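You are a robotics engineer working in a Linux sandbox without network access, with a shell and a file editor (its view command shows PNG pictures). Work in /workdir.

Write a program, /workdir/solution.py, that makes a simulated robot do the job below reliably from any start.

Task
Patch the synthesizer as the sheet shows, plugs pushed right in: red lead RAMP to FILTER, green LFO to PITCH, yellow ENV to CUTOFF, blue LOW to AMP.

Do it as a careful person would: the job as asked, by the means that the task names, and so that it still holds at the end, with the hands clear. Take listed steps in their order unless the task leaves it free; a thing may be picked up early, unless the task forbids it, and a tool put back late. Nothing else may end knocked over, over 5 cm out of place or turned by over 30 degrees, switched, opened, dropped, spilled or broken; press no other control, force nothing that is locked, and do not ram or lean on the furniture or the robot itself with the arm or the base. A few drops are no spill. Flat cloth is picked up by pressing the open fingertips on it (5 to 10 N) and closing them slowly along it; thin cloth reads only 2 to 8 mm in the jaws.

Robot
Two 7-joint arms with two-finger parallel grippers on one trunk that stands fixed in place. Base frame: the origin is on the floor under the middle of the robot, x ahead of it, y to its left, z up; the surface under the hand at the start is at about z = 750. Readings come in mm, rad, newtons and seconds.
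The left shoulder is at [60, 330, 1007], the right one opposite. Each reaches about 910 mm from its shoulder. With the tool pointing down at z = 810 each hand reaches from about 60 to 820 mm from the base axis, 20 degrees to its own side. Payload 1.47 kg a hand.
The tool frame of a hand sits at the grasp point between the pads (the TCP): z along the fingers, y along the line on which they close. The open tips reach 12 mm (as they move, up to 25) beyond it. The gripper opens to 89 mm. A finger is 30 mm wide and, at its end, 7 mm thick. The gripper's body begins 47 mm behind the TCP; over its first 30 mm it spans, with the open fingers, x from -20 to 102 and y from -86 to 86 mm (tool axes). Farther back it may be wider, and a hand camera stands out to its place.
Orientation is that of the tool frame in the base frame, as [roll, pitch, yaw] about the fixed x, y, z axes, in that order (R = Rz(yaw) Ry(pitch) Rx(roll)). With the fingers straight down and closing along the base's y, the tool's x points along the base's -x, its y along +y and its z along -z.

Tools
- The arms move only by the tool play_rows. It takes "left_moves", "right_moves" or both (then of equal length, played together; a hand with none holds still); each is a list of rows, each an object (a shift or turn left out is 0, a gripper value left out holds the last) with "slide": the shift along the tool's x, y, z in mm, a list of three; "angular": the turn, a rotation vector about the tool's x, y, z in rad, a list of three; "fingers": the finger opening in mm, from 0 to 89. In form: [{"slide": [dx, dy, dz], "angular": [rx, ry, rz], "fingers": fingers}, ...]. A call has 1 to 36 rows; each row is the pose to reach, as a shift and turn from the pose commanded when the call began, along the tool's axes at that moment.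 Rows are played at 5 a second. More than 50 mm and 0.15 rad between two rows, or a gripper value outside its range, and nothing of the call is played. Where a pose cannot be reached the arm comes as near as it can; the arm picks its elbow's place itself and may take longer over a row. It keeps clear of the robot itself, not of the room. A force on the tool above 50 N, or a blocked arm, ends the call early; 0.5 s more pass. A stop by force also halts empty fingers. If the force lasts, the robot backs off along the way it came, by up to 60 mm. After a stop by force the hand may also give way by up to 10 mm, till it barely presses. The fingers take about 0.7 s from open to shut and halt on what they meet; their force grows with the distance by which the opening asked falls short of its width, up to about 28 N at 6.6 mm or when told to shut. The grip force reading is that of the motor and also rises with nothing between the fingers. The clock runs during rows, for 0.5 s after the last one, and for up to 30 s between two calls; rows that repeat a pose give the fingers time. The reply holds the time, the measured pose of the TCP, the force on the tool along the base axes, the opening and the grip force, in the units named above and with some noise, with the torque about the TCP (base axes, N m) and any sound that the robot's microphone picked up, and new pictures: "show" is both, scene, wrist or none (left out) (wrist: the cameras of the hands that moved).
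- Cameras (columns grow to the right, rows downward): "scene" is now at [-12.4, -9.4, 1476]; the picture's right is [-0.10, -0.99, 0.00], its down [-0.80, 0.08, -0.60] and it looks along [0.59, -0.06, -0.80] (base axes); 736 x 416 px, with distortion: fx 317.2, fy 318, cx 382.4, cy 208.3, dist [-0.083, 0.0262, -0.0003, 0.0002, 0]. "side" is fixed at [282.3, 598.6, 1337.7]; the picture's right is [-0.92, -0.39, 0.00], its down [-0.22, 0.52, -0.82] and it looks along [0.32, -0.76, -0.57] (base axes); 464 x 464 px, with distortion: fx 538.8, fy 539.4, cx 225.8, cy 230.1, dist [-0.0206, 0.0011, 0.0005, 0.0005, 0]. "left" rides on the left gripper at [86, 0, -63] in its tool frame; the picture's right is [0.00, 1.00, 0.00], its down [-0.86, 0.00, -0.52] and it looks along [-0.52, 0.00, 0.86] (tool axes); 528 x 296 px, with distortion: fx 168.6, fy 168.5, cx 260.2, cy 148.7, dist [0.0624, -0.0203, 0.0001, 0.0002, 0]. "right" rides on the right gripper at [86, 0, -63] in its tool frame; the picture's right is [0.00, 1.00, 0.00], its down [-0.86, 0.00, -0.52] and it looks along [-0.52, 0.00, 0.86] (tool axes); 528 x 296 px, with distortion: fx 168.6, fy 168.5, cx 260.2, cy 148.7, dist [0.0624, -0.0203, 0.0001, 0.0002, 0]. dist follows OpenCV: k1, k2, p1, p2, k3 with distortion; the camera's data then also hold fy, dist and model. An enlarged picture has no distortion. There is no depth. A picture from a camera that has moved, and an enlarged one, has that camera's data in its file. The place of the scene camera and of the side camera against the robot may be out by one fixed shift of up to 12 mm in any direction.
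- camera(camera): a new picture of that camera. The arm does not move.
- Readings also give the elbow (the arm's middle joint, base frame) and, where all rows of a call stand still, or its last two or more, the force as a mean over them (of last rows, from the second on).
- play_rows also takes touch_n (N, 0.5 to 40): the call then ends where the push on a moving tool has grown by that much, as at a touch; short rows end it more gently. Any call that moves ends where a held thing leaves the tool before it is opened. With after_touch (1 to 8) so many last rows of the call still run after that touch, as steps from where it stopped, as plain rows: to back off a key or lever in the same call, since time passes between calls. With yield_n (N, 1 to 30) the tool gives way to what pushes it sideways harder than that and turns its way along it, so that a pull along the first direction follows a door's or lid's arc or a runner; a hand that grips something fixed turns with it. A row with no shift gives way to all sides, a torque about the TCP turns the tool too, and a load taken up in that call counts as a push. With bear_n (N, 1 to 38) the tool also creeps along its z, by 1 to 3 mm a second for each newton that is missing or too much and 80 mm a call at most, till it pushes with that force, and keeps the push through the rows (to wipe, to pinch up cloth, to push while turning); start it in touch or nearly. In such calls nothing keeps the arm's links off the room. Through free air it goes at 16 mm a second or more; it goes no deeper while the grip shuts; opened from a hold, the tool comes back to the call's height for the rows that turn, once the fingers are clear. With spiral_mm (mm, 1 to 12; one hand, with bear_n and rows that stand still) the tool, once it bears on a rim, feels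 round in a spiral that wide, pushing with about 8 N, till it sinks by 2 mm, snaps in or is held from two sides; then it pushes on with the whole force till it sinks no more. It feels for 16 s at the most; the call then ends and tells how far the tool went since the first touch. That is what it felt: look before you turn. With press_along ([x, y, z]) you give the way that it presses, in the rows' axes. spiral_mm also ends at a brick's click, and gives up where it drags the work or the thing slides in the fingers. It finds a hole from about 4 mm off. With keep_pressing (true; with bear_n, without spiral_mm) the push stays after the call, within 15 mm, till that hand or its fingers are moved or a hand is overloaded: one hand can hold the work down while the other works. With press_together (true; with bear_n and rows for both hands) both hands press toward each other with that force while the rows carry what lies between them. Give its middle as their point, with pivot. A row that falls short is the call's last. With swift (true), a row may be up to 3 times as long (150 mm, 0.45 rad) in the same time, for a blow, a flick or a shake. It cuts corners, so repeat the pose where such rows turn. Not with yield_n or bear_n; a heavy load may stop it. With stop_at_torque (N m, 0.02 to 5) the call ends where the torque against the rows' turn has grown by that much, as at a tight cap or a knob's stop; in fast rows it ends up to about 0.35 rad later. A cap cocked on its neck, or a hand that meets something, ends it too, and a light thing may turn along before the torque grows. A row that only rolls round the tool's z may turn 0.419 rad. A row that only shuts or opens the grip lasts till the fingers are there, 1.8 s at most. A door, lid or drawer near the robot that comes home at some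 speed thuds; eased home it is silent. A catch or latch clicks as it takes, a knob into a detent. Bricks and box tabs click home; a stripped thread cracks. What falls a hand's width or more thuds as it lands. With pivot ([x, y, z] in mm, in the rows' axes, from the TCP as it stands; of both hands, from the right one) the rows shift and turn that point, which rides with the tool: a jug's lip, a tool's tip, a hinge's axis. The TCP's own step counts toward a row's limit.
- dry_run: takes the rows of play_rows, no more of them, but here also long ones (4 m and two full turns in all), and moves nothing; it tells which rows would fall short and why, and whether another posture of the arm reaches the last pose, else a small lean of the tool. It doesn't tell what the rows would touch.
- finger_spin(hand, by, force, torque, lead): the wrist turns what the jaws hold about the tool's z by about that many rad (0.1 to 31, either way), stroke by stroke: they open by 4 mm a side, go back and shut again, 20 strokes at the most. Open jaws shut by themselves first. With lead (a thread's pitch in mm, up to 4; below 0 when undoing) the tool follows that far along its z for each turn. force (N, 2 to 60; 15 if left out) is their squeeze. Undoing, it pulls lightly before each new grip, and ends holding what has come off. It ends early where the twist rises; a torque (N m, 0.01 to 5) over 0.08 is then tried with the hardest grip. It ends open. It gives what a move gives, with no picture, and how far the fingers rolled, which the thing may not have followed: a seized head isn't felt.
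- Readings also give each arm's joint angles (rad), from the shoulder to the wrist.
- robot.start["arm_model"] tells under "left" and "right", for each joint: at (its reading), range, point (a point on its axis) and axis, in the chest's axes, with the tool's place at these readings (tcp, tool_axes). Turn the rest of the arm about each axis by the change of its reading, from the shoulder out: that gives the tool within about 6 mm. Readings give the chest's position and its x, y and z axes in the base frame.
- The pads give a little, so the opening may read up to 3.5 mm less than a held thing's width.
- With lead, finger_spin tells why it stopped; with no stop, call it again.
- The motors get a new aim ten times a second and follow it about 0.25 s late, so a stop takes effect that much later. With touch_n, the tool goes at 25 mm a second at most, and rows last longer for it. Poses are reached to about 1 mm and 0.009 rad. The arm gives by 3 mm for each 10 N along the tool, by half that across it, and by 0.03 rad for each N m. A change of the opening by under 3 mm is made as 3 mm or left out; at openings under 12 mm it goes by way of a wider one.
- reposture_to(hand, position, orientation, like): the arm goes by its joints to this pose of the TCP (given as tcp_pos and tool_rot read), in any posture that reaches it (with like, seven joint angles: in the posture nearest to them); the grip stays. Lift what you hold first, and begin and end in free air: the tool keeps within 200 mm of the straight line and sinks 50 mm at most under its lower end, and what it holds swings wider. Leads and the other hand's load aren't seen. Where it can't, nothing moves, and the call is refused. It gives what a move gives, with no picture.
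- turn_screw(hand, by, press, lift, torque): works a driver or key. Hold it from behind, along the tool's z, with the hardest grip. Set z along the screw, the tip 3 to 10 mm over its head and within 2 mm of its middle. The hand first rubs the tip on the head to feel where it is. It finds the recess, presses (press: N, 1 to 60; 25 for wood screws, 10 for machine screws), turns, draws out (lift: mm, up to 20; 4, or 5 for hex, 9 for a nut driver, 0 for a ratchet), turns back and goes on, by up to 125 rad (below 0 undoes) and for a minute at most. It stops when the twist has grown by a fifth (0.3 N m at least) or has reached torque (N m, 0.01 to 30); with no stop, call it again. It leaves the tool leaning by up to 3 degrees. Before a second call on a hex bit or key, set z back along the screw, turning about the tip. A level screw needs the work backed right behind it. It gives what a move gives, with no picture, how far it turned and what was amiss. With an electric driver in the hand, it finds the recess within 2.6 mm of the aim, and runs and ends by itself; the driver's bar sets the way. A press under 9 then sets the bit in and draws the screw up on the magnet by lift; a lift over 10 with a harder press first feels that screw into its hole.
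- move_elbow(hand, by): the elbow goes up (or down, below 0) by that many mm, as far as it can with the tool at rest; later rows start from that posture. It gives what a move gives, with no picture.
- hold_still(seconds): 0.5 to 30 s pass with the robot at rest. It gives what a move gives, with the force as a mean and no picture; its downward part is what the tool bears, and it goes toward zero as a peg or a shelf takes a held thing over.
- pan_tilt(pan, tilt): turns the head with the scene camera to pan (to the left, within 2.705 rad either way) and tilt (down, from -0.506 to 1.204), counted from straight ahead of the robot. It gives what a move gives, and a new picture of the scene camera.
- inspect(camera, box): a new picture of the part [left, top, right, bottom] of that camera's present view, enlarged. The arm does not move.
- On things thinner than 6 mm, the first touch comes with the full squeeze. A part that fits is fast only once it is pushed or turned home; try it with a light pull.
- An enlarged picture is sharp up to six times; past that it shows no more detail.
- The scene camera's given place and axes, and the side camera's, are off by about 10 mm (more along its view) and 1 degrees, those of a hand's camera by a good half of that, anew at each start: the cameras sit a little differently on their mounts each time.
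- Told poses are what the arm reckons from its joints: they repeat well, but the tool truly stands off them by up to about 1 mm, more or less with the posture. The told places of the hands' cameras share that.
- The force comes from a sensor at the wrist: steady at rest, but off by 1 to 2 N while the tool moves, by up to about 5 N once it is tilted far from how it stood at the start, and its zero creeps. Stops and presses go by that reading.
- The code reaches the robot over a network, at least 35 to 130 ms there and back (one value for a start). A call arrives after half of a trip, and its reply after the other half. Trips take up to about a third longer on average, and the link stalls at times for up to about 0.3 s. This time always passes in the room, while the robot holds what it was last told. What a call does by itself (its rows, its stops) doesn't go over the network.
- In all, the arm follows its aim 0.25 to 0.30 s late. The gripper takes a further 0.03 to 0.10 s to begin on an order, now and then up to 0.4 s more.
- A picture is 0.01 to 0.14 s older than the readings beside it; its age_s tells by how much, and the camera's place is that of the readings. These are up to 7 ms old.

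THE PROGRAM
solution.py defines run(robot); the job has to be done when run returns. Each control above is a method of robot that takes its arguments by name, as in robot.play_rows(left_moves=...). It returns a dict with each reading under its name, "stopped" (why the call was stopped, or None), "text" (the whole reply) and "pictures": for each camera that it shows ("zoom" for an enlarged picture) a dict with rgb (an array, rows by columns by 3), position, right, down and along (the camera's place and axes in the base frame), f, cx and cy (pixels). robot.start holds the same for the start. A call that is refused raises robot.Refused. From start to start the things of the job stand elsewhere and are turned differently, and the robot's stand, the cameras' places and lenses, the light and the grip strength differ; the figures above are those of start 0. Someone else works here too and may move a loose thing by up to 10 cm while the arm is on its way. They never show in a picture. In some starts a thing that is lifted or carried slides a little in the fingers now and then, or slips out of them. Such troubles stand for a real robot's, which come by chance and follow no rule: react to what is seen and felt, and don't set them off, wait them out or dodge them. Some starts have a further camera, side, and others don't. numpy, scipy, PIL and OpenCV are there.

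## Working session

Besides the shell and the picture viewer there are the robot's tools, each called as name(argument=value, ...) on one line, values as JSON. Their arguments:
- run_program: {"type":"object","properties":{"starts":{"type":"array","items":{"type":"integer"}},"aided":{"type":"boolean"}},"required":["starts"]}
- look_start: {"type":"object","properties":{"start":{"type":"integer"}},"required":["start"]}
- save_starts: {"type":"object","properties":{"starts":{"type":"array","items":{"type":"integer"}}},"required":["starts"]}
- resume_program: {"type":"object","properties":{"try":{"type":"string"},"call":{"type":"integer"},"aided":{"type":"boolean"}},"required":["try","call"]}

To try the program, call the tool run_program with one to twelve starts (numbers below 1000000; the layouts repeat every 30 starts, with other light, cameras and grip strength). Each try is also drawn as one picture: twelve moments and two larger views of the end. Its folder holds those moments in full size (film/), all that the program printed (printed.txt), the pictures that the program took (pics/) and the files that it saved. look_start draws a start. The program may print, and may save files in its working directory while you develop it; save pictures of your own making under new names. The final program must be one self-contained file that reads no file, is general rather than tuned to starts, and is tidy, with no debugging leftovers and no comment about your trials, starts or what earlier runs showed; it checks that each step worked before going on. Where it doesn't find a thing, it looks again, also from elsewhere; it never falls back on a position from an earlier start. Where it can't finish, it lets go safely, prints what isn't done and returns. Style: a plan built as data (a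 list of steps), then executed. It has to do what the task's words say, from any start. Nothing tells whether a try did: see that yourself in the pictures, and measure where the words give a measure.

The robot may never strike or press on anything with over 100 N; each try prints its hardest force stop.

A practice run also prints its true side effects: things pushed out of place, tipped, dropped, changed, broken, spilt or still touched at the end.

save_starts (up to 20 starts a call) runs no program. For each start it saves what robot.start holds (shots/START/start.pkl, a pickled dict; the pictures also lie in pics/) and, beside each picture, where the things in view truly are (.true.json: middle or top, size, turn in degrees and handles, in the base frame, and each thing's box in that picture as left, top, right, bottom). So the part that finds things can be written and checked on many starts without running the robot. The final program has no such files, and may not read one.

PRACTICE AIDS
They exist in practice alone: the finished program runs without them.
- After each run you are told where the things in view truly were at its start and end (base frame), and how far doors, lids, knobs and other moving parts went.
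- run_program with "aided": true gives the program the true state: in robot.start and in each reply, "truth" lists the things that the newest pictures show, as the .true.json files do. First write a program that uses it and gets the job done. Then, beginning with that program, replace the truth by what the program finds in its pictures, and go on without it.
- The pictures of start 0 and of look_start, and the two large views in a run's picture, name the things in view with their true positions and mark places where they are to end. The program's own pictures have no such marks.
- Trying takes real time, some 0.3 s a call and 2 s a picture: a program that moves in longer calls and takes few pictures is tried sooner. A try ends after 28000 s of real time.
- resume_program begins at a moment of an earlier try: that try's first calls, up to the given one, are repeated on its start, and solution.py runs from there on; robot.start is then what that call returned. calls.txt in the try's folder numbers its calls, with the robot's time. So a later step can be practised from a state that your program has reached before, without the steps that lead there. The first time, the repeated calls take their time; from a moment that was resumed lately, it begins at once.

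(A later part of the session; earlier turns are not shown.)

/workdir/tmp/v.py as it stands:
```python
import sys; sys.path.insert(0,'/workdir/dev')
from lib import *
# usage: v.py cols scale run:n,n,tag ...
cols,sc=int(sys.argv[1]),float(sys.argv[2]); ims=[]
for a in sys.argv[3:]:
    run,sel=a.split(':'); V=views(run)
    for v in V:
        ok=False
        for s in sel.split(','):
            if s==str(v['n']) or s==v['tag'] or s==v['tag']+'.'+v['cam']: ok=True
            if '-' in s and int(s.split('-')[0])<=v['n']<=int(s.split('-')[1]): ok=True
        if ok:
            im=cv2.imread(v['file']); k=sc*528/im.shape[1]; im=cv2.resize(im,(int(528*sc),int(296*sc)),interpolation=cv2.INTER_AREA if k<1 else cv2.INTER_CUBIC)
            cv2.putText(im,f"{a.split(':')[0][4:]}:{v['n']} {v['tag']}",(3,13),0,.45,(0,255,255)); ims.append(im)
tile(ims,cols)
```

View /workdir/tmp/m.png

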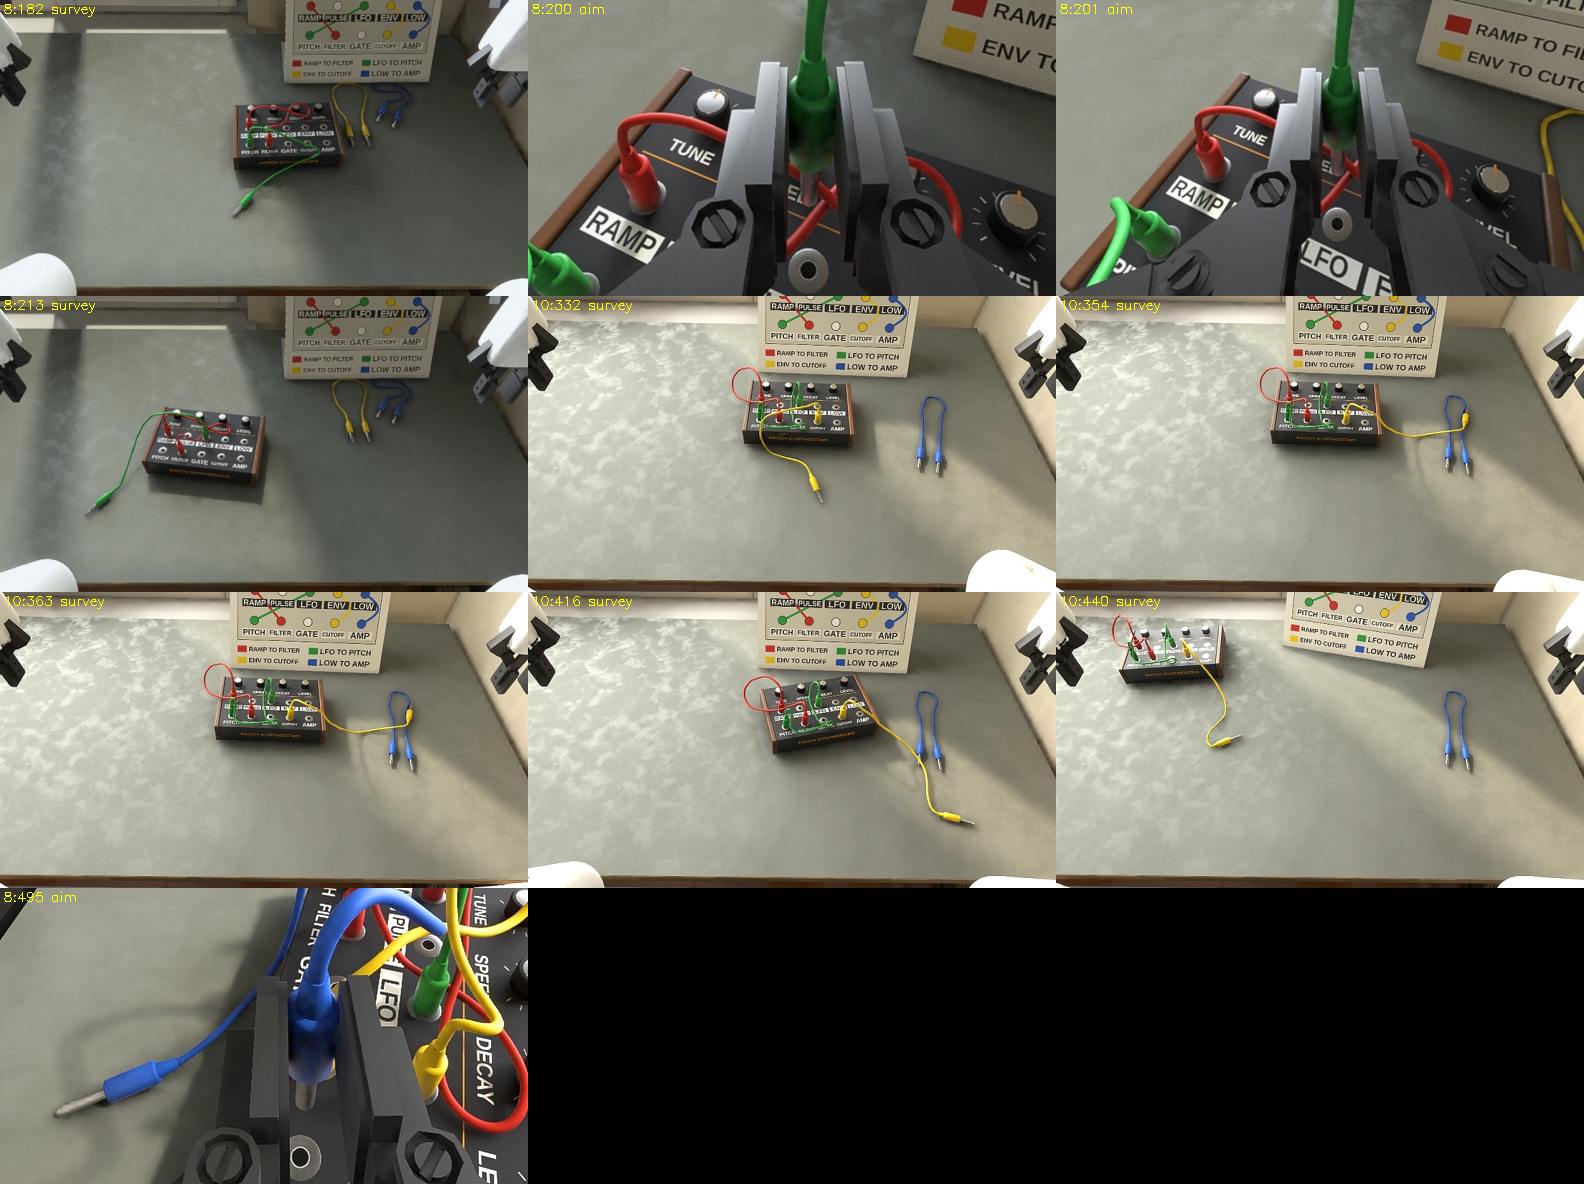

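```bash
cd /workdir; tmp/o.sh 025_5 025_21 025_24 | cut -c1-900
```

```text
#### 025_5
36 FILTER l L9 (487,274) lay(451,-28) az-83 t2 h(1,2,19) ok
75 RAMP l L9 (468,-22) az-83 J? t0 CORD h(-2,0,20) ok
106 PITCH l L9 (491,75) CAUGHT lifted lay(432,109) az-67 t5 h(2,1,20) [150: 842.4 NO] ok
163 LFO l L9 (479,102) az22 t0 h(-1,0,20) [186: 842.3 NO] [191: 843.6 NO] put(439,-10,778) | 200 the green plug did not snap into LFO
205 LFO l L21 (431,-21) az60 t1 h(0,1,20) ok
237 CUTOFF r L9 0.0, 20, 6.0 (498,-100) CAUGHT lifted lay(414,6) az97 t4 h(-1,-1,20) [281: 843.4 NO] [286: 828.7 NO] | 286 the lead slipped out of the right hand
292 CUTOFF r L9 (469,-4) lay(432,66) az67 sw21 1.0 put(422,-95,784) | 322 the yellow plug has turned between the pads
327 CUTOFF r L9 (400,-119) CAUGHT CAUGHT CAUGHT CAUGHT lifted lay(392,121) put(384,-15,811)
382 CUTOFF r L15 (324,-7) CAUGHT CAUGHT CAUGHT CAUGHT lifted lay(434,165) put(403,21,808)
436 CUTOFF r L15 (326,31) | 453 *  1064.6 lay_out reposture_to r [278.1, 74.5, 1195.3] F[-0.9, 0.8, -0.4] op 0.0 23.3 q[ 1.  -0.4  0.   1.9 -0.   1.2  0.4]  thud  | 453 the lead slipped out of the right hand
458 CUTOFF | 463 the hand's camera does not show the plug wher
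468 CUTOFF | 473 the hand's camera does not show the plug wher
477 CUTOFF | 482 the hand's camera does not show the plug wher
487 CUTOFF | 492 the hand's camera does not show the plug wher
496 CUTOFF | 496 no grasp | 506 pinch [238.6  38.4 758.6] 105 ('right', array([339.6,  11.9, 775.7]), array(3.1)) CAUGHT CAUGHT CAUGHT CAUGHT lifted CAUGHT | 535 the cord is caught | 540 push a yellow plug into CUTOFF; push a yellow
#### 025_21
36 FILTER l L3 (694,311) lay(425,161) az30 t1 h(-2,-1,19) ok
75 RAMP l L9 (452,106) az-83 t2 h(-1,-1,18) ok
106 PITCH l L9 (494,208) lay(403,114) az-82 t1 h(0,0,19) ok
145 LFO | 145 FORCED | 152 *  328.3 unplug play_rows l [602.9, 132.0, 873.7] F[-0.6, 0.6, -0.2] op 13.9 28.0 q[-0.2  0.6  0.2  2.   1.6  1.2 -2.6] {'touch_n' | 153 UNPLUGGED left lay(414,177) az-90 t1 h(0,-1,18) ok
178 LFO l L9 (383,221) az22 t2 h(-3,-1,20) ok
210 CUTOFF r L9 (500,-156) lay(403,-53) az98 sw11 0.93 t1 h(0,0,22) ok
249 ENV r L9 (431,-54) az75 t2 h(1,0,21) ok
279 AMP r L-12 0.0, 20, 6.0 RELOC(736,-211) lay(409,-129) put(532,-266,792)
311 AMP r L21 0.0, 20, 6.0 (512,-278) lay(400,-66) az90 J? t1 CORD h(2,2,20) ok
349 LOW | 349 no grasp | 356 *  811.5 unplug play_rows r [607.2, -89.9, 874.1] F[-0.1, -0.5, 0.1] op 13.7 27.5 q[-0.   0.8  0.   1.7  1.4  1.5 -2.4] {'touch_n' | 357 UNPLUGGED right lay(411,-3) az98 J? t1 CORD h(-2,1,14) ok
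383 LOW | 383 no grasp | 390 *  905.6 unplug play_rows r [605.5, -90.0, 873.4] F[-0.5, -0.3, 0.4] op 13.9 28.0 q[-0.2  0.7  0.2  1.8  1.4  1.3 -2.5] {'touch_n' | 391 UNPLUGGED right lay(441,54) az105 t0 CORD h(2,-1,19) ok
416 LOW | 416 no grasp | 423 *  995.6 unplug play_rows r [610.0, -88.9, 873.9] F[-0.1, -0.8, 0.1] op 13.9 28.0 q[ 0.   0.9 -0.   1.5  1.3  1.6 -2.4] {'touch_n' | 424 UNPLUGGED right lay(400,-66) az97 J? t0 CORD h(0,1,18) ok
450 LOW | 450 no grasp | 457 *  1083.2 unplug play_rows r [604.7, -90.1, 874.1] F[-0.4, -0.6, 0.4] op 13.7 28.4 q[-0.1  0.7  0.2  1.8  1.4  1.4 -2.5] {'touch_n | 458 UNPLUGGED right lay(409,-129) az90 sw9 0.7 t0 CORD h(5,0,21) [475: 846.4 NO] sw10 0.7 ok
487 LOW | 487 no grasp | 494 *  1184.1 unplug play_rows r [607.1, -89.2, 874.6] F[-0.4, -0.2, 0.1] op 15.6 27.6 q[-0.   0.8  0.   1.7  1.4  1.5 -2.4] {'touch_n | 495 UNPLUGGED right lay(411,-3) az90 sw10 0.87 t1 | 511 the lead slipped out of the right hand
517 AMP r L-25 0.0, 20, 6.0 RELOC(658,-70) lay(438,-187) put(413,-16,783)
551 AMP r L9 (343,-97) lay(482,-233) az-15 t3 h(-1,-2,22) [582: 846.6 NO] [587: 848.2 NO] put(429,-114,778) | 595 the blue plug did not snap into AMP
600 AMP r L9 (411,-120) lay(487,99) az60 t2 h(-6,0,21) ok
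638 LOW | 649 a finger came down on something beside the pl
654 LOW r L-25 0.0, 20, 6.0 RELOC(530,-34) put(608,-253,785)
682 LOW | 687 the hand's camera does not show the plug wher
692 LOW | 697 the hand's camera does not show the plug wher
702 LOW | 702 no grasp | 709 *  1668.2 unplug play_rows r [608.0, -90.2, 873.5] F[-1.1, -1.0, 0.3] op 13.9 28.2 q[-0.1  0.8  0.2  1.6  1.3  1.4 -2.4] {'touch_n | 710 UNPLUGGED right lay(400,-66) az90 J? t1 CORD h(0,0,20) ok | 735 push a blue plug into LOW
#### 025_24
35 FILTER l L9 (586,123) lay(354,11) az-97 t1 h(-1,0,19) ok
74 RAMP r L-25 0.0, 20, 6.0 RELOC(432,-24) put(340,68,781)
99 RAMP r L9 (349,71) az-60 J? put(556,119,779) | 125 the RAMP jack is not where it was
130 RAMP l L9 (533,122) R az-90 t1 h(-3,-1,13) ok
162 PITCH l L9 (387,-98) CAUGHT | 180 the right hand cannot reach its goal
185 PITCH l L3 (395,-56) CAUGHT lifted lay(334,-38) az-98 t1 h(-2,-2,17) ok
238 LFO l L9 (357,-34) az15 t1 h(0,0,18) ok
269 CUTOFF r L9 (415,-283) CAUGHT lifted lay(339,-141) az97 J? R put(355,18,780) | 316 the CUTOFF jack is not where it was
321 CUTOFF l L9 (328,36) R lay(391,-24) az15 t1 h(-1,0,18) ok
362 ENV | 362 FORCED | 369 *  798.4 unplug play_rows r [544.5, -185.7, 872.9] F[0.9, -2.9, -1.8] op 13.9 28.0 q[-0.4  0.7  0.2  1.8  1.1  1.6 -2.5] {'touch_n | 370 UNPLUGGED right lay(339,-203) az90 J? t0 h(0,2,18) ok
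395 ENV r L9 (406,-216) az75 J? put(485,-388,779) | 421 the ENV jack is not where it was
426 ENV r L9 (465,-392) az75 sw2 0.55 put(484,-388,778) | 450 the yellow plug has turned between the pads
455 ENV r L21 (470,-377) az105 J? t1 CORD h(0,0,20) [478: 833.7 NO] sw5 0.59 [483: 831.7 NO] put(444,-340,780) | 491 the yellow plug did not snap into ENV
496 ENV | 499 pinch [ 587.  -163.6  805.8] 0 None
503 ENV r L9 (449,-337) az75 J? t2 h(0,-1,22) [526: 833.3 NO] sw10 0.69 [531: 834.3 NO] R put(360,-28,778) | 540 the yellow plug did not snap into ENV
545 ENV r L9 (345,-37) az75 J? t1 h(0,-1,22) ok
575 AMP r L9 (581,-412) lay(336,-215) az98 J? put(446,-363,778) | 607 the AMP jack is not where it was
612 AMP r L15 (409,-362) lay(344,-151) az68 J? t1 h(0,0,13) ok
650 LOW r L3 (414,-235) az105 t1 h(-2,1,19) [673: 830.5 NO] sw23 0.97 put(560,-388,777) | 683 the blue plug did not snap into LOW
688 LOW r L9 (549,-393) az75 J? t1 h(-2,1,15) ok | 720 !! The synthesizer is patched.
```

```bash
cd /workdir; python3 tmp/fh.py 025 | cut -c1-700; sed -n 196,213p runs/025_start8/calls.log | cut -c1-220
```

```text
66 T23S13/2P-3! T23S14/1P-1! T23S16/1P-3! T23S18/1P-1! T24S12/1P-1! T24S13/1P-2! T24S16/3P0! T24S18/2P-1! T25S14/3P-1! T25S18/1P-1! T26S15/1P-1! T26S15/2P-0! T27S14/1P-1! T27S18/1P-2! T27S19/1P-1! T28S13/1P-1! T28S16/2P-3! T28S17/2P-2! T28S18/1P-0! T28S18/1P-0! T28S18/1P-0! T28S18/1P-1! T28S18/1P-2! T28S18/1P-2! T28S18/2P-2! T28S18/4P-2! T28S18/5P-2! T28S19/0P-1! T28S19/1P-0! T28S19/1P-1! T28S19/1P-1! T28S19/1P-1! T28S19/1P-1! T28S19/1P-2! T28S19/1P-2! T28S19/1P-2! T28S22/1P-2! T29S13/1P-1! T29S18/1P-1! T29S18/1P-2! T29S18/2P-1! T29S18/3P-3! T29S19/0P-0! T29S19/2P-0! T29S19/2P-0! T29S19/2P-1! T29S20/1P-4! T29S20/2P-1! T29S20/2P0! T30S19/1P-2! T30S19/1P0! T30S19/2P-0! T30S19/3P-0!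 T30S20/1P0!
1:97  T30 S20/2 P11
1:140  T24 S18/1x P-1!
10:326  T30 S20/5x P-7!
12:98  T30 S20/4 P16
12:142  T19 P-1!
12:276  T20 P-2!
12:347  T29 S19/4x P-2!
13:97  T20 P-0!
13:136  T30 S21/3 P10
13:212  T20 P0
13:324  T25 S18/1x P-4
13:364  T27 S19/1x P-2!
13:468  T20 P-2!
15:164  T24 S11/1 P3
15:207  T30 S20/2 P10
15:243  T25 S16/0x P-3!
15:414  T22 P-1!
18:111  T19 P-1!
18:195  T19 P-1!
18:235  T31 S22/1 P15
18:301  T18 P-4
18:345  T30 S21/4 P20
18:389  T29 S19/2x P-4!
18:420  T29 S20/4x P-1!
2:98  T19 P-1!
2:357  T22 P0!
21:270  T21 P1!
21:340  T23 S20/2x P-2!
21:474  T31 S21/5 P14
21:581  T32 S22/2 P14
21:629  T24 S21/5x P1!
21:725  T20 P0!
24:229  T27 S17/2x P-2!
24:260  T18 P-2!
24:386  T25 S18/1x P-2!
24:477  T30 S20/0 P-1
24:525  T22 P3
24:566  T22 P-0!
24:672  T30 S19/2 P3
5:66  T28 S19/2x P-0!
5:149  T30 S20/2 P9
5:185  T30 S20/1 P10
5:280  T29 S20/1 P11
7:171  T30 S21/2 P19
7:214  T29 S19/3x P-6!
7:245  T31 S22/1 P19
7:281  T19 P-1!
8:131  T28 S19/1 P10
8:205  T26 S18/3x P-1!
8:235  T19 P-4!
8:277  T32 S23/3 P20
8:322  T32 S22/1 P13
8:370  T22 P1!
8:401  T21 P11
8:460  T20 P-2!
8:682  T23 P-1!
196 433.7 lift play_rows l [383.0, 15.2, 890.7] F[-0.7, 0.3, -0.1] op 13.7 27.7 q[ 0.4  0.1  0.4  2.2 -0.   0.9  0.1] {'touch_n': 4.0}   
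197 437.2 carry reposture_to l [391.5, -159.7, 927.9] F[-1.0, -0.3, -0.5] op 13.7 27.4 q[ 1.   0.4  0.3  1.8 -1.1  1.2  2. ]    
198 438.5 carry reposture_to l [513.0, -84.1, 925.0] F[-0.6, -0.4, -2.0] op 13.7 28.2 q[ 1.   0.7  0.2  1.7 -1.5  1.5  2.4]    
199 439.4 carry play_rows l [513.0, -84.2, 925.4] F[-0.7, -0.5, -1.4] op 13.7 28.1 q[ 1.   0.7  0.2  1.7 -1.5  1.5  2.4]    
200 None aim inspect 
201 None aim inspect 
202 442.6 insert play_rows l [514.0, -83.8, 872.6] F[-0.7, -0.2, -1.5] op 13.7 27.8 q[ 1.   0.8  0.2  1.7 -1.6  1.5  2.4] {'touch_n': 6.0}   
203 443.9 find_hole play_rows l [513.7, -84.6, 865.3] F[-0.6, -0.4, -1.3] op 13.7 27.4 q[ 1.   0.8  0.2  1.7 -1.6  1.5  2.5] {'touch_n': 4.0}   
204 447.2 find_hole play_rows l [512.8, -84.7, 856.2] F[-1.1, -1.0, -1.1] op 13.7 28.0 q[ 1.   0.8  0.2  1.7 -1.6  1.5  2.5] {'touch_n': 3.0}  stopped in row 13 (left hand): the force on the tool changed by as much as wa
205 465.2 find_hole play_rows l [510.4, -83.4, 849.0] F[4.0, -6.0, 1.5] op 13.7 27.6 q[ 1.   0.8  0.1  1.8 -1.6  1.5  2.5] {'bear_n': 4.0}   [[-2.0, 1.3, -1.6]]
206 472.3 push_home play_rows l [511.1, -83.5, 829.9] F[-1.5, -2.3, 20.8] op 13.7 27.7 q[ 1.   0.8  0.1  1.7 -1.6  1.5  2.5] {'touch_n': 28.0} snap  
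207 474.8 insert play_rows l [511.1, -83.5, 830.2] F[-0.8, -0.3, 0.2] op 23.5 0.2 q[ 1.   0.8  0.1  1.7 -1.6  1.5  2.5]    
208 476.6 insert play_rows l [480.3, -91.1, 828.8] F[0.1, -0.3, -0.1] op 23.5 0.0 q[ 1.1  0.8  0.2  1.7 -1.6  1.5  2.5]    
209 482.9 insert play_rows l [390.9, -126.3, 924.7] F[-0.7, -0.7, -1.0] op 23.5 0.1 q[ 1.2  0.6  0.2  1.8 -1.4  1.7  2.4] {'touch_n': 4.0}   
210 484.8 take_stock play_rows l [390.9, -126.4, 950.6] F[-0.6, -0.4, -1.2] op 23.5 0.0 q[ 1.2  0.6  0.3  1.8 -1.4  1.7  2.4] {'touch_n': 8.0}   
211 488.5 take_stock reposture_to l [339.8, 344.7, 1129.8] F[-0.8, 0.1, -0.2] op 23.5 0.0 q[-0.4 -0.7  0.2  2.1  0.1  1.7 -0.2]  pop, thud  
212 489.4 take_stock play_rows l [340.0, 344.7, 1129.9] F[-0.7, 0.1, 0.0] op 23.5 0.0 q[-0.4 -0.7  0.2  2.1  0.1  1.7 -0.2]    
213 None survey inspect 
```

```bash
cd /workdir; grep "survey" runs/025_start21/out.txt | cut -c1-120 | tail -16; grep "survey" runs/025_start5/out.txt | cut -c1-140 | tail -11;  python3 tmp/v.py 3 1 025_21:278,310,348,382,415,449,486,516,550,637,653,681
```

```text
[279 614] survey [653.5  20.2  -0.9] 6 b740,-250,9 b735,-209,8
[311 687] survey [653.5  20.2  -0.9] 6 b509,-274,-40 b522,-250,-27
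[349 790] survey [653.5  20.2  -0.9] 7 b533,-86,-29
[383 884] survey [653.5  20.2  -0.9] 7 b536,-89,-33
[416 974] survey [653.5  20.2  -0.9] 7 b556,-79,-25
[450 1062] survey [653.5  20.2  -0.9] 7 b539,-106,-21
[487 1158] survey [653.5  20.2  -0.9] 7 b541,-106,-19
[517 1243] survey [653.6  20.2  -0.9] 6 b545,-36,-46 b660,-68,39
[551 1319] survey [653.6  20.3  -0.9] 6 b344,-93,23
[600 1431] survey [653.6  20.3  -0.9] 6 b412,-116,13 b554,-124,145
[638 1538] survey [653.6  20.2  -0.9] 7 b535,-47,97
[654 1566] survey [653.6  20.2  -0.9] 7 b529,-31,61
[682 1620] survey [653.6  20.2  -0.9] 7 b603,-213,44
[692 1634] survey [653.6  20.2  -0.9] 7 b603,-213,44
[702 1647] survey [653.6  20.2  -0.9] 7 b603,-213,44
[735 1734] survey [653.6  20.2  -0.9] 7 b627,-132,18
[237 546] survey [670.2  17.7  -7.6] 4 y499,-96,1 y502,-138,2 b607,-302,-23 b623,-263,-25
[292 677] survey [669.4  18.   -7.2] 4 y621,-20,-1 y471,-2,24 b624,-263,-25 b608,-303,-23
[327 762] survey [623.2  25.3 -25.4] 4 y401,-119,64 y566,5,4 b607,-302,-23 b622,-263,-24
[382 891] survey [622.2  24.8 -25. ] 4 y325,-5,-23 y599,5,-156 b607,-303,-21 b623,-263,-24
[436 1020] survey [613.   28.9 -28.4] 4 y326,33,-31 y556,12,3 b607,-303,-22 b623,-263,-23
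[458 1071] survey [613.1  29.  -28.4] 4 y224,38,3 y591,15,164 b608,-303,-23 b623,-263,-24
[468 1085] survey [613.1  29.  -28.4] 4 y224,38,3 y591,15,164 b607,-303,-21 b623,-264,-22
[477 1097] survey [613.1  29.  -28.4] 4 y224,38,3 y591,15,164 b607,-303,-21 b622,-263,-24
[487 1109] survey [613.1  29.  -28.4] 4 y224,38,3 y591,15,164 b608,-302,-24 b623,-264,-22
[496 1122] survey [613.1  29.  -28.4] 4 y224,38,3 y591,15,164 b608,-302,-24 b622,-263,-24
[540 1233] survey [608.   28.3 -28.9] 4 y223,34,4 y587,15,165 b608,-302,-24 b623,-263,-23
```

View /workdir/tmp/m.png

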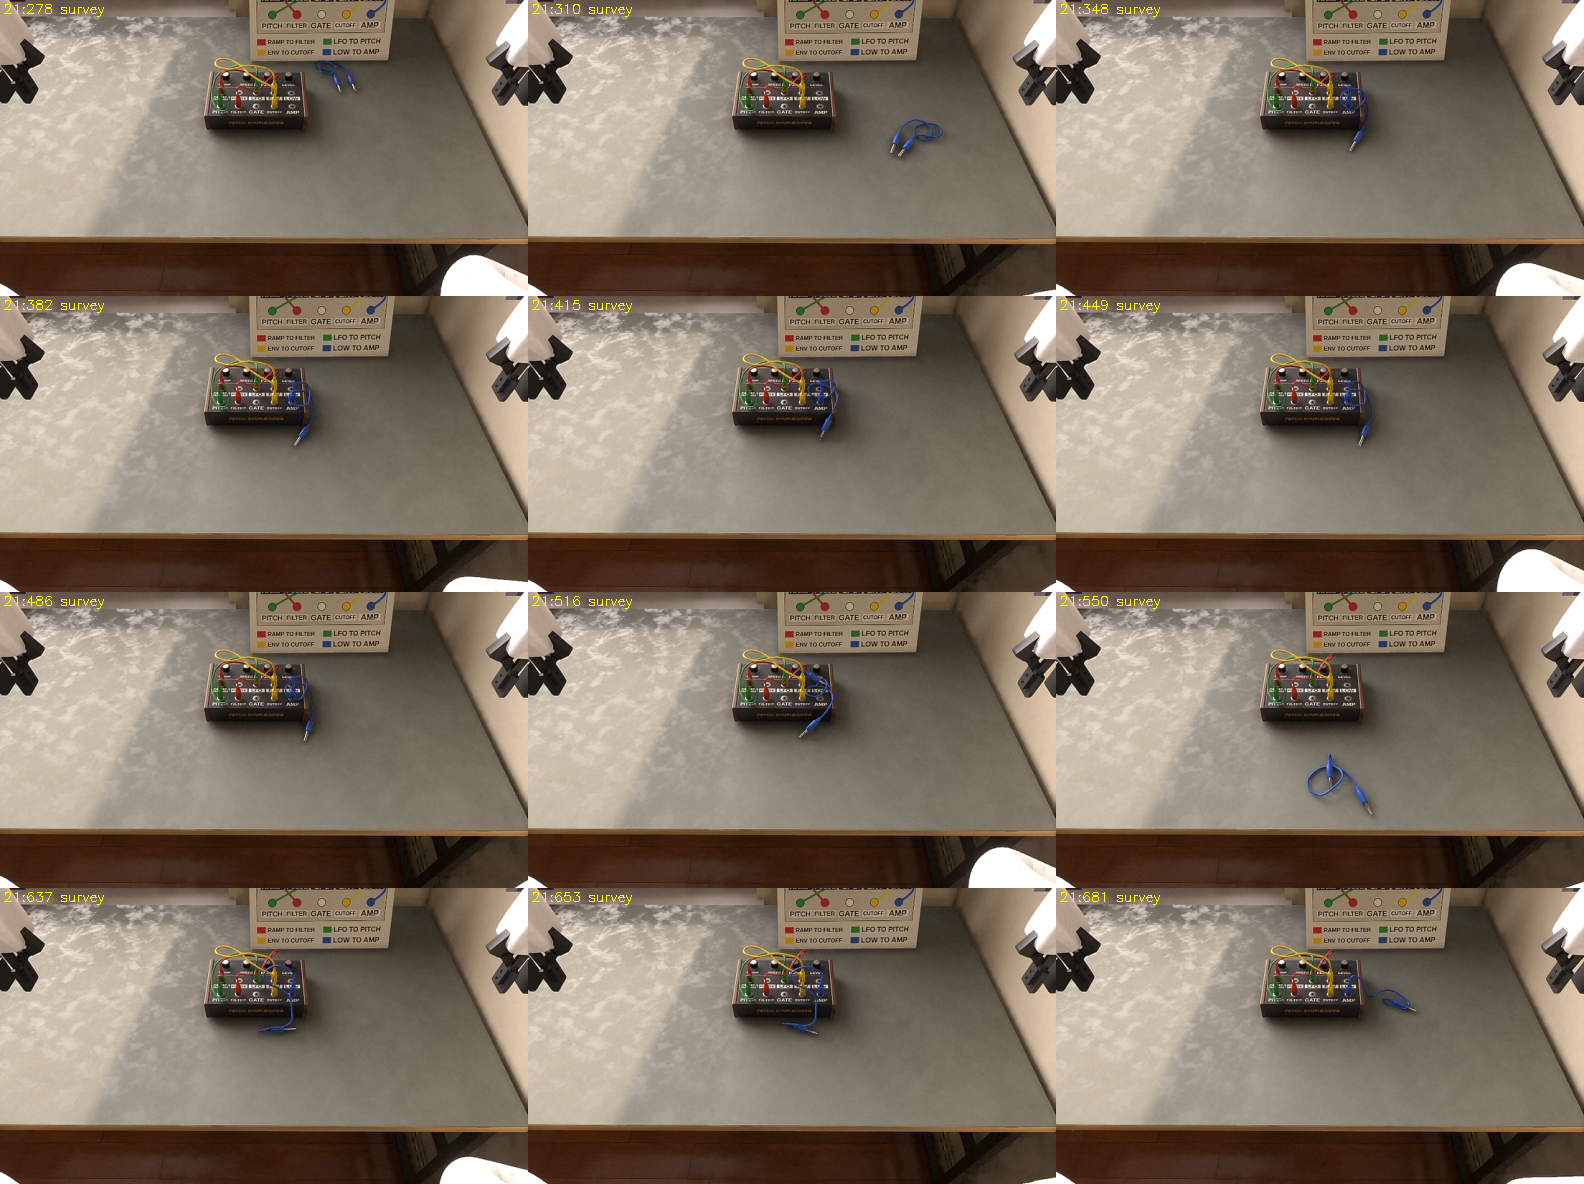

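```bash
cd /workdir; for s in 1:97 12:98 13:136 18:235 18:345 21:474 5:149 5:185 5:280 7:171 8:277 8:401 10:326 24:477 24:525 24:672; do r=${s%:*}; n=${s#*:}; echo "-- $s"; sed -n "$((n-1)),$((n+7))p" runs/025_start$r/calls.log | grep "find_hole\|push_home" | grep -v inspect | sed 's/q\[.*\] {/{/; s/q\[.*\]  */ /; s/play_rows //; s/stopped in row/row/; s/(.* hand): the force.*//' | cut -c1-150; done
```

```text
-- 1:97
96 189.6 find_hole l [533.7, -30.0, 860.4] F[0.3, -1.3, 0.7] op 13.6 27.8 {'touch_n': 3.0}  row 10 
97 194.3 find_hole l [534.3, -31.8, 850.8] F[-0.1, -0.1, 1.0] op 13.6 28.0 {'bear_n': 4.0}  row 4 (left hand): it sank and bears again, or is held fro
98 199.8 push_home l [533.9, -30.8, 841.5] F[-2.9, 1.5, 2.1] op 13.6 26.8 {'touch_n': 28.0}  row 25 
100 201.9 push_home l [533.9, -30.6, 841.7] F[-0.3, -0.2, 0.0] op 19.7 0.1  
101 202.9 push_home l [534.8, -32.4, 848.0] F[-0.3, -0.3, 0.2] op 19.7 0.1  
102 204.5 push_home l [534.7, -32.4, 848.1] F[-0.8, -0.4, 0.5] op 13.6 27.9  
103 208.8 push_home l [534.4, -32.9, 845.9] F[-0.8, -0.5, 0.7] op 13.6 27.8 {'touch_n': 28.0}  row 19 
-- 12:98
97 189.2 find_hole r [544.1, 31.4, 859.3] F[-0.9, -0.7, 0.6] op 13.7 27.1 {'touch_n': 3.0}  row 11 
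98 196.4 find_hole r [547.8, 29.8, 850.0] F[-0.6, -0.6, 1.5] op 13.7 28.0 {'bear_n': 4.0}  row 4 (right hand): it sank and bears again, or is held fro
99 201.3 push_home r [547.9, 29.7, 845.6] F[-1.0, -1.3, 1.1] op 13.7 27.6 {'touch_n': 28.0}  row 22 
101 203.1 push_home r [547.5, 29.5, 845.1] F[-0.7, -0.7, 0.4] op 19.6 0.1  
102 204.1 push_home r [548.7, 29.4, 852.4] F[-1.0, -0.7, 0.4] op 19.6 0.0  
103 205.7 push_home r [548.6, 29.4, 852.3] F[-1.3, -0.9, 0.5] op 14.0 28.3  
104 213.5 push_home r [547.6, 30.4, 831.2] F[-10.8, -4.3, 24.9] op 14.0 27.6 {'touch_n': 28.0} snap  
-- 13:136
135 271.6 find_hole l [456.5, 26.1, 860.5] F[-0.1, -0.2, 0.0] op 13.6 27.6 {'touch_n': 3.0}  row 9 
136 278.1 find_hole l [454.4, 23.5, 851.6] F[0.3, -0.5, 0.4] op 13.6 27.8 {'bear_n': 4.0}  row 4 (left hand): it sank and bears again, or is held from
137 283.2 push_home l [454.0, 22.1, 841.3] F[1.8, -3.5, -3.7] op 13.6 27.9 {'touch_n': 28.0}  row 23 
-- 18:235
234 499.6 find_hole r [540.7, -21.5, 861.1] F[3.6, -2.5, 1.8] op 13.7 28.1 {'touch_n': 3.0}  row 8 
235 503.8 find_hole r [541.9, -22.0, 851.9] F[3.4, -2.4, 1.0] op 13.7 27.8 {'bear_n': 4.0}  row 4 (right hand): it sank and bears again, or is held fr
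236 508.8 push_home r [540.7, -21.4, 845.2] F[1.0, -2.4, 1.6] op 13.7 27.6 {'touch_n': 28.0}  row 22 
238 510.5 push_home r [542.2, -22.4, 845.2] F[3.6, -2.8, 0.5] op 19.6 0.1  
239 511.4 push_home r [542.2, -22.3, 852.1] F[3.5, -2.8, 0.7] op 19.6 0.0  
240 513.0 push_home r [542.3, -22.2, 852.3] F[3.8, -2.5, 0.9] op 13.7 27.7  
241 520.2 push_home r [542.4, -22.6, 835.1] F[3.6, -3.0, 1.1] op 13.7 27.9 {'touch_n': 28.0} snap row 33 
-- 18:345
344 748.4 find_hole r [556.7, -97.6, 862.7] F[-1.5, 0.4, 0.3] op 13.7 27.8 {'touch_n': 3.0}  row 9 
345 753.8 find_hole r [556.4, -93.5, 853.9] F[-1.4, 0.4, 0.4] op 13.7 28.0 {'bear_n': 4.0}  row 4 (right hand): it sank and bears again, or is held fr
346 757.8 push_home r [556.7, -93.1, 852.2] F[-2.3, 0.4, 0.0] op 14.1 28.1 {'touch_n': 28.0}  row 17 
-- 21:474
473 1121.7 find_hole r [604.2, -91.4, 863.0] F[-0.3, -0.5, 1.2] op 13.7 27.8 {'touch_n': 3.0}  row 9 
474 1128.0 find_hole r [604.3, -86.7, 853.0] F[-0.2, -0.3, 1.4] op 13.7 28.3 {'bear_n': 4.0}  row 4 (right hand): it sank and bears again, or is held 
475 1133.0 push_home r [604.4, -88.0, 846.4] F[-1.6, -2.3, 1.4] op 13.7 28.5 {'touch_n': 28.0}  row 22 
477 1134.7 push_home r [604.5, -86.7, 846.4] F[-0.5, -0.4, 0.9] op 19.7 0.0  
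478 1135.7 push_home r [604.3, -86.5, 853.0] F[-0.6, -0.4, 0.8] op 19.7 0.1  
479 1137.3 push_home r [604.3, -86.5, 853.1] F[-0.7, -0.4, 0.9] op 13.7 28.1  
480 1144.2 push_home r [604.6, -86.8, 837.9] F[-2.0, -0.8, 3.2] op 13.7 27.2 {'touch_n': 28.0} snap row 31 
-- 5:149
148 341.4 find_hole l [630.2, 132.1, 862.8] F[-1.5, 0.1, -0.8] op 13.7 28.1 {'touch_n': 3.0}  row 10 
149 349.2 find_hole l [630.8, 130.6, 852.8] F[-1.5, 0.2, -0.7] op 13.7 27.5 {'bear_n': 4.0}  row 4 (left hand): it sank and bears again, or is held fr
150 355.2 push_home l [630.6, 131.6, 842.4] F[-3.4, 1.8, 1.1] op 13.7 27.7 {'touch_n': 28.0}  row 27 
152 357.1 push_home l [629.6, 129.7, 841.6] F[-1.5, 0.9, -0.9] op 19.6 0.0  
153 358.2 push_home l [629.4, 129.8, 848.4] F[-2.1, 0.5, -1.1] op 19.6 0.1  
154 359.9 push_home l [630.1, 130.0, 848.6] F[0.3, 1.7, -0.7] op 13.9 27.4  
155 366.4 push_home l [631.0, 129.4, 835.8] F[-9.1, 6.2, 23.9] op 13.7 27.9 {'touch_n': 28.0} snap  
-- 5:185
184 423.4 find_hole l [651.4, 12.5, 862.4] F[-1.7, -3.2, 6.0] op 13.7 28.3 {'touch_n': 3.0}  row 10 
185 427.3 find_hole l [650.6, 12.2, 852.9] F[-1.8, -3.1, 6.2] op 13.7 28.0 {'bear_n': 4.0}  row 4 (left hand): it sank and bears again, or is held fro
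186 434.1 push_home l [651.6, 12.5, 842.3] F[-2.1, -3.4, 6.0] op 13.9 28.1 {'touch_n': 28.0}  row 30 
188 435.7 push_home l [651.7, 12.5, 842.5] F[-1.6, -3.3, 5.7] op 19.6 0.0  
189 436.8 push_home l [651.6, 12.5, 849.9] F[-1.5, -3.2, 5.6] op 19.6 0.1  
190 438.5 push_home l [651.6, 12.5, 849.9] F[-1.5, -3.2, 5.5] op 13.7 28.1  
191 444.4 push_home l [653.8, 12.9, 843.6] F[-1.4, -2.9, 5.8] op 13.7 27.9 {'touch_n': 28.0}  row 26 
-- 5:280
279 646.2 find_hole r [615.8, -42.5, 861.6] F[0.1, 0.8, 1.3] op 13.7 28.3 {'touch_n': 3.0}  row 10 
280 649.5 find_hole r [616.3, -43.5, 852.5] F[-0.4, 0.1, 1.2] op 13.7 27.8 {'bear_n': 4.0}  row 4 (right hand): it sank and bears again, or is held fr
281 655.4 push_home r [616.6, -44.2, 843.4] F[-1.4, -0.7, 2.3] op 13.7 28.0 {'touch_n': 28.0}  row 26 
283 657.3 push_home r [616.7, -44.2, 843.0] F[-0.2, 0.5, 0.6] op 20.4 0.2  
284 658.4 push_home r [616.6, -44.4, 849.9] F[-0.4, 0.3, 0.6] op 20.4 0.0  
285 660.1 push_home r [616.7, -44.4, 850.0] F[-0.1, 0.6, 0.9] op 13.2 28.0  
286 665.5 push_home r [618.4, -52.8, 828.7] F[-1.1, -1.2, 0.9] op 0.0 20.3 {'touch_n': 28.0}  row 23 (right hand): the held thing left the tool; the c
-- 7:171
170 373.9 find_hole l [520.4, 84.0, 860.7] F[-1.8, 0.3, -0.5] op 13.5 27.8 {'touch_n': 3.0}  row 11 
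171 379.9 find_hole l [519.6, 82.1, 852.0] F[-1.5, -0.1, 0.0] op 13.5 27.8 {'bear_n': 4.0}  row 4 (left hand): it sank and bears again, or is held fro
172 383.8 push_home l [519.5, 82.4, 849.9] F[-1.7, 0.4, -1.2] op 13.5 27.7 {'touch_n': 28.0}  row 17 
-- 8:277
276 619.7 find_hole r [438.9, 55.3, 863.1] F[-0.1, 0.7, 0.3] op 13.9 28.0 {'touch_n': 3.0}  row 7 
277 625.7 find_hole r [436.0, 57.1, 854.0] F[0.7, 0.4, 0.4] op 13.9 28.3 {'bear_n': 4.0}  row 4 (right hand): it sank and bears again, or is held from
278 629.9 push_home r [436.3, 57.1, 851.3] F[0.8, 1.9, 0.2] op 13.9 28.3 {'touch_n': 28.0}  row 18 
-- 8:401
400 904.0 find_hole r [477.9, 48.2, 867.5] F[-0.2, 0.4, -0.1] op 13.9 28.2 {'touch_n': 4.0}   
401 909.1 find_hole r [478.3, 48.1, 853.3] F[-0.1, 0.6, 0.4] op 13.9 28.2 {'touch_n': 3.0}  row 22 
402 914.8 push_home r [478.7, 47.3, 843.3] F[-1.9, -1.5, 1.9] op 13.9 28.2 {'touch_n': 28.0}  row 25 
404 916.6 push_home r [479.6, 47.5, 843.3] F[-0.1, 0.5, 0.1] op 19.7 0.0  
405 917.6 push_home r [479.5, 47.5, 849.7] F[-0.1, 0.6, -0.7] op 19.7 0.0  
406 919.3 push_home r [479.1, 47.7, 849.9] F[-0.3, 0.6, -0.4] op 13.9 27.7  
407 923.3 push_home r [479.2, 47.9, 848.4] F[-3.4, -1.6, 2.3] op 13.9 27.8 {'touch_n': 28.0}  row 17 
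-- 10:326
325 744.6 find_hole r [529.7, -91.0, 860.4] F[-3.0, -2.5, 0.0] op 13.6 27.2 {'touch_n': 3.0}  row 11 
326 763.1 find_hole r [528.3, -96.3, 850.8] F[0.2, -0.4, 3.8] op 13.6 27.2 {'bear_n': 4.0}   [[-1.2, -4.8, -1.0]]
327 770.5 push_home r [528.5, -100.3, 824.1] F[-4.5, -9.2, 16.9] op 0.0 20.6 {'touch_n': 28.0} snap  
-- 24:477
476 1027.7 find_hole r [593.9, -185.4, 864.8] F[1.3, -3.4, 0.1] op 13.9 28.8 {'touch_n': 3.0}  row 9 
477 1030.7 find_hole r [594.0, -185.1, 855.2] F[0.1, -3.6, 0.7] op 13.9 27.7 {'bear_n': 4.0}  row 4 (right hand): it sank and bears again, or is held 
478 1038.1 push_home r [595.1, -187.1, 833.7] F[-5.3, -8.7, 20.9] op 13.9 28.2 {'touch_n': 28.0}   
480 1040.7 push_home r [594.9, -187.3, 834.1] F[0.6, -2.7, 1.1] op 19.5 0.0  
481 1041.7 push_home r [594.6, -185.4, 831.8] F[-0.1, -4.1, 5.3] op 19.5 0.6  
482 1043.5 push_home r [594.1, -184.9, 832.0] F[0.5, -3.6, 4.1] op 13.9 27.9  
483 1046.3 push_home r [594.4, -185.2, 831.7] F[-5.8, -6.7, 21.9] op 13.9 28.2 {'touch_n': 28.0}   
-- 24:525
524 1117.6 find_hole r [581.8, -184.2, 865.5] F[0.3, -1.3, -2.4] op 13.5 28.1 {'touch_n': 4.0}   
525 1121.9 find_hole r [582.9, -184.2, 852.3] F[1.3, -2.0, -2.1] op 13.5 28.1 {'touch_n': 3.0}  row 19 
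526 1129.3 push_home r [582.8, -184.2, 833.3] F[1.6, -1.9, -2.8] op 13.5 27.4 {'touch_n': 28.0}  row 34 
528 1131.1 push_home r [582.5, -184.2, 833.0] F[2.0, -1.3, -2.9] op 19.5 0.0  
529 1132.1 push_home r [582.9, -184.3, 839.5] F[1.7, -1.6, -3.5] op 19.5 0.3  
530 1133.7 push_home r [582.4, -184.2, 839.6] F[1.1, -1.7, -2.9] op 13.5 27.7  
531 1138.5 push_home r [583.2, -183.2, 834.3] F[1.7, -0.1, -3.0] op 13.5 27.6 {'touch_n': 28.0}  row 21 
-- 24:672
671 1438.3 find_hole r [595.2, -226.5, 858.1] F[0.9, -3.7, -0.9] op 13.5 28.1 {'touch_n': 3.0}  row 9 
672 1444.2 find_hole r [595.0, -228.3, 847.2] F[0.5, -3.9, -0.3] op 13.5 27.7 {'bear_n': 4.0}  row 4 (right hand): it sank and bears again, or is held
673 1451.3 push_home r [594.8, -227.8, 830.5] F[-1.3, -4.0, -1.3] op 13.5 27.7 {'touch_n': 28.0}  row 33 
```

```bash
cd /workdir; grep -n -A22 "def find_hole" tmp/src_022/g_job.py | head -70; grep -n -A6 "def press\|def feel_for" tmp/src_022/b_arm.py tmp/src_022/a_head.py; ls runs | sed 's/_start.*//' | uniq -c | tail -12
```

```text
537:    def find_hole(self, hand, pos, rot):
538-        """Feel the pin's tip into the jack, so lightly that the plug does not turn between the pads."""
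539-        for aside in (0, 6, -6):
540-            start = pos + aside * forward(rot)
541-            hand.slide(start + (PIN + 5) * UP, rot, step=4.0, touch=GENTLE)
542-            if not hand.slide(start + 15 * UP, rot, step=0.8, touch=3.0):
543-                return False
544-            if hand.press(GENTLE, 7):
545-                return True
546-            hand.shift(6 * UP)
547-        return False
548-
549-    def snaps(self, hand):
550-        """Push the plug down firmly; tell whether it was heard to snap home."""
551-        hand.press(25, 5)
552-        return "snap" in str(self.link.last.get("heard"))
553-
554-    def push_home(self, hand, pos):
555-        """Push the plug right in. If it stops just short, a cord may be under a finger: grip higher and push again."""
556-        if self.snaps(hand):
557-            return True
558-        if not -2.5 < hand.pose[0][2] - pos[2] < 12:
559-            return False
tmp/src_022/b_arm.py:149:    def press(self, force, spiral):
tmp/src_022/b_arm.py-150-        """Press straight down, feeling round for a hole; tell whether one was found."""
tmp/src_022/b_arm.py-151-        return self.play([{}] * 4, bear_n=force, spiral_mm=spiral, press_along=(-UP @ self.pose[1]).tolist())
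tmp/src_022/b_arm.py-152-
tmp/src_022/b_arm.py-153-    def grip(self, opening):
tmp/src_022/b_arm.py-154-        if opening:
tmp/src_022/b_arm.py-155-            self.held = None
     10 014
      1 015
      1 016
      1 017
      1 018
      1 019
      1 020
      1 021
     12 022
      1 023
      1 024
     12 025
```

```bash
cd /workdir; python3 tmp/v.py 4 0.75 025_24:120,310,387,416,474,523,564,602,639,709 025_15:aim 2>&1 | tail -1; grep -n "jack None" runs/025_start24/out.txt runs/025_start15/out.txt runs/025_start8/out.txt | cut -c1-70
```

```text
runs/025_start24/out.txt:32:[118 229]   jack None
runs/025_start24/out.txt:94:[309 657]   jack None
runs/025_start24/out.txt:122:[382 830]   jack None
runs/025_start24/out.txt:134:[414 910]   jack None
runs/025_start24/out.txt:153:[473 1021]   jack None
runs/025_start24/out.txt:171:[522 1113]   jack None
runs/025_start24/out.txt:187:[563 1199]   jack None
runs/025_start24/out.txt:201:[601 1287]   jack None
runs/025_start24/out.txt:213:[637 1365]   jack None
runs/025_start24/out.txt:239:[707 1512]   jack None
runs/025_start15/out.txt:14:[61 114]   jack None
runs/025_start15/out.txt:26:[98 195]   jack None
runs/025_start15/out.txt:38:[129 263]   jack None
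runs/025_start15/out.txt:49:[160 324]   jack None
runs/025_start15/out.txt:65:[203 429]   jack None
runs/025_start15/out.txt:79:[239 504]   jack None
runs/025_start8/out.txt:130:[367 835]   jack None
runs/025_start8/out.txt:142:[398 899]   jack None
runs/025_start8/out.txt:160:[457 1020]   jack None
runs/025_start8/out.txt:234:[679 1543]   jack None
```

```bash
cd /workdir; python3 tmp/v.py 4 0.75 025_24:118,309,382,414,473,522,601,707 025_15:61,98,129,160,203,239 025_8:367,398,457,679 2>&1 | tail -1; cat tmp/j2.py
```

```text
import sys,re; sys.path.insert(0,'/workdir/dev')
from lib import *
G=build(['a_head.py','b_arm.py','c_view.py','d_panel.py','e_plugs.py','f_bench.py']); globals().update(G)
def mk(v):
    c=Cam(v['cam']); c.fix=v['fix']; return View(c,load(v['file']))
for run in sys.argv[1:]:
    log=open('/workdir/runs/'+run.replace('_','_start')+'/out.txt').read()
    steps=[(int(a),b) for a,b in re.findall(r'\[(\d+) \d+\] ==  \w+ (\w+)',log)]
    seen={int(a):b for a,b in re.findall(r'\[(\d+) \d+\]   jack (.*)',log)}
    for v in views(run):
        if v['tag']!='aim' or seen.get(v['n'])!='None': continue
        jack=[b for a,b in steps if a<v['n']][-1]; view=mk(v); p=Panel(); p.pose,p.z=v['panel']
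        r=p.see_jack(view,jack)
        grid=p.to_base(around(JACKS[jack],16))
        print(run,v['n'],jack,None if r is None else r-p.to_base(JACKS[jack]),view.size,view.project(grid)[:,1].max().round(1))
```

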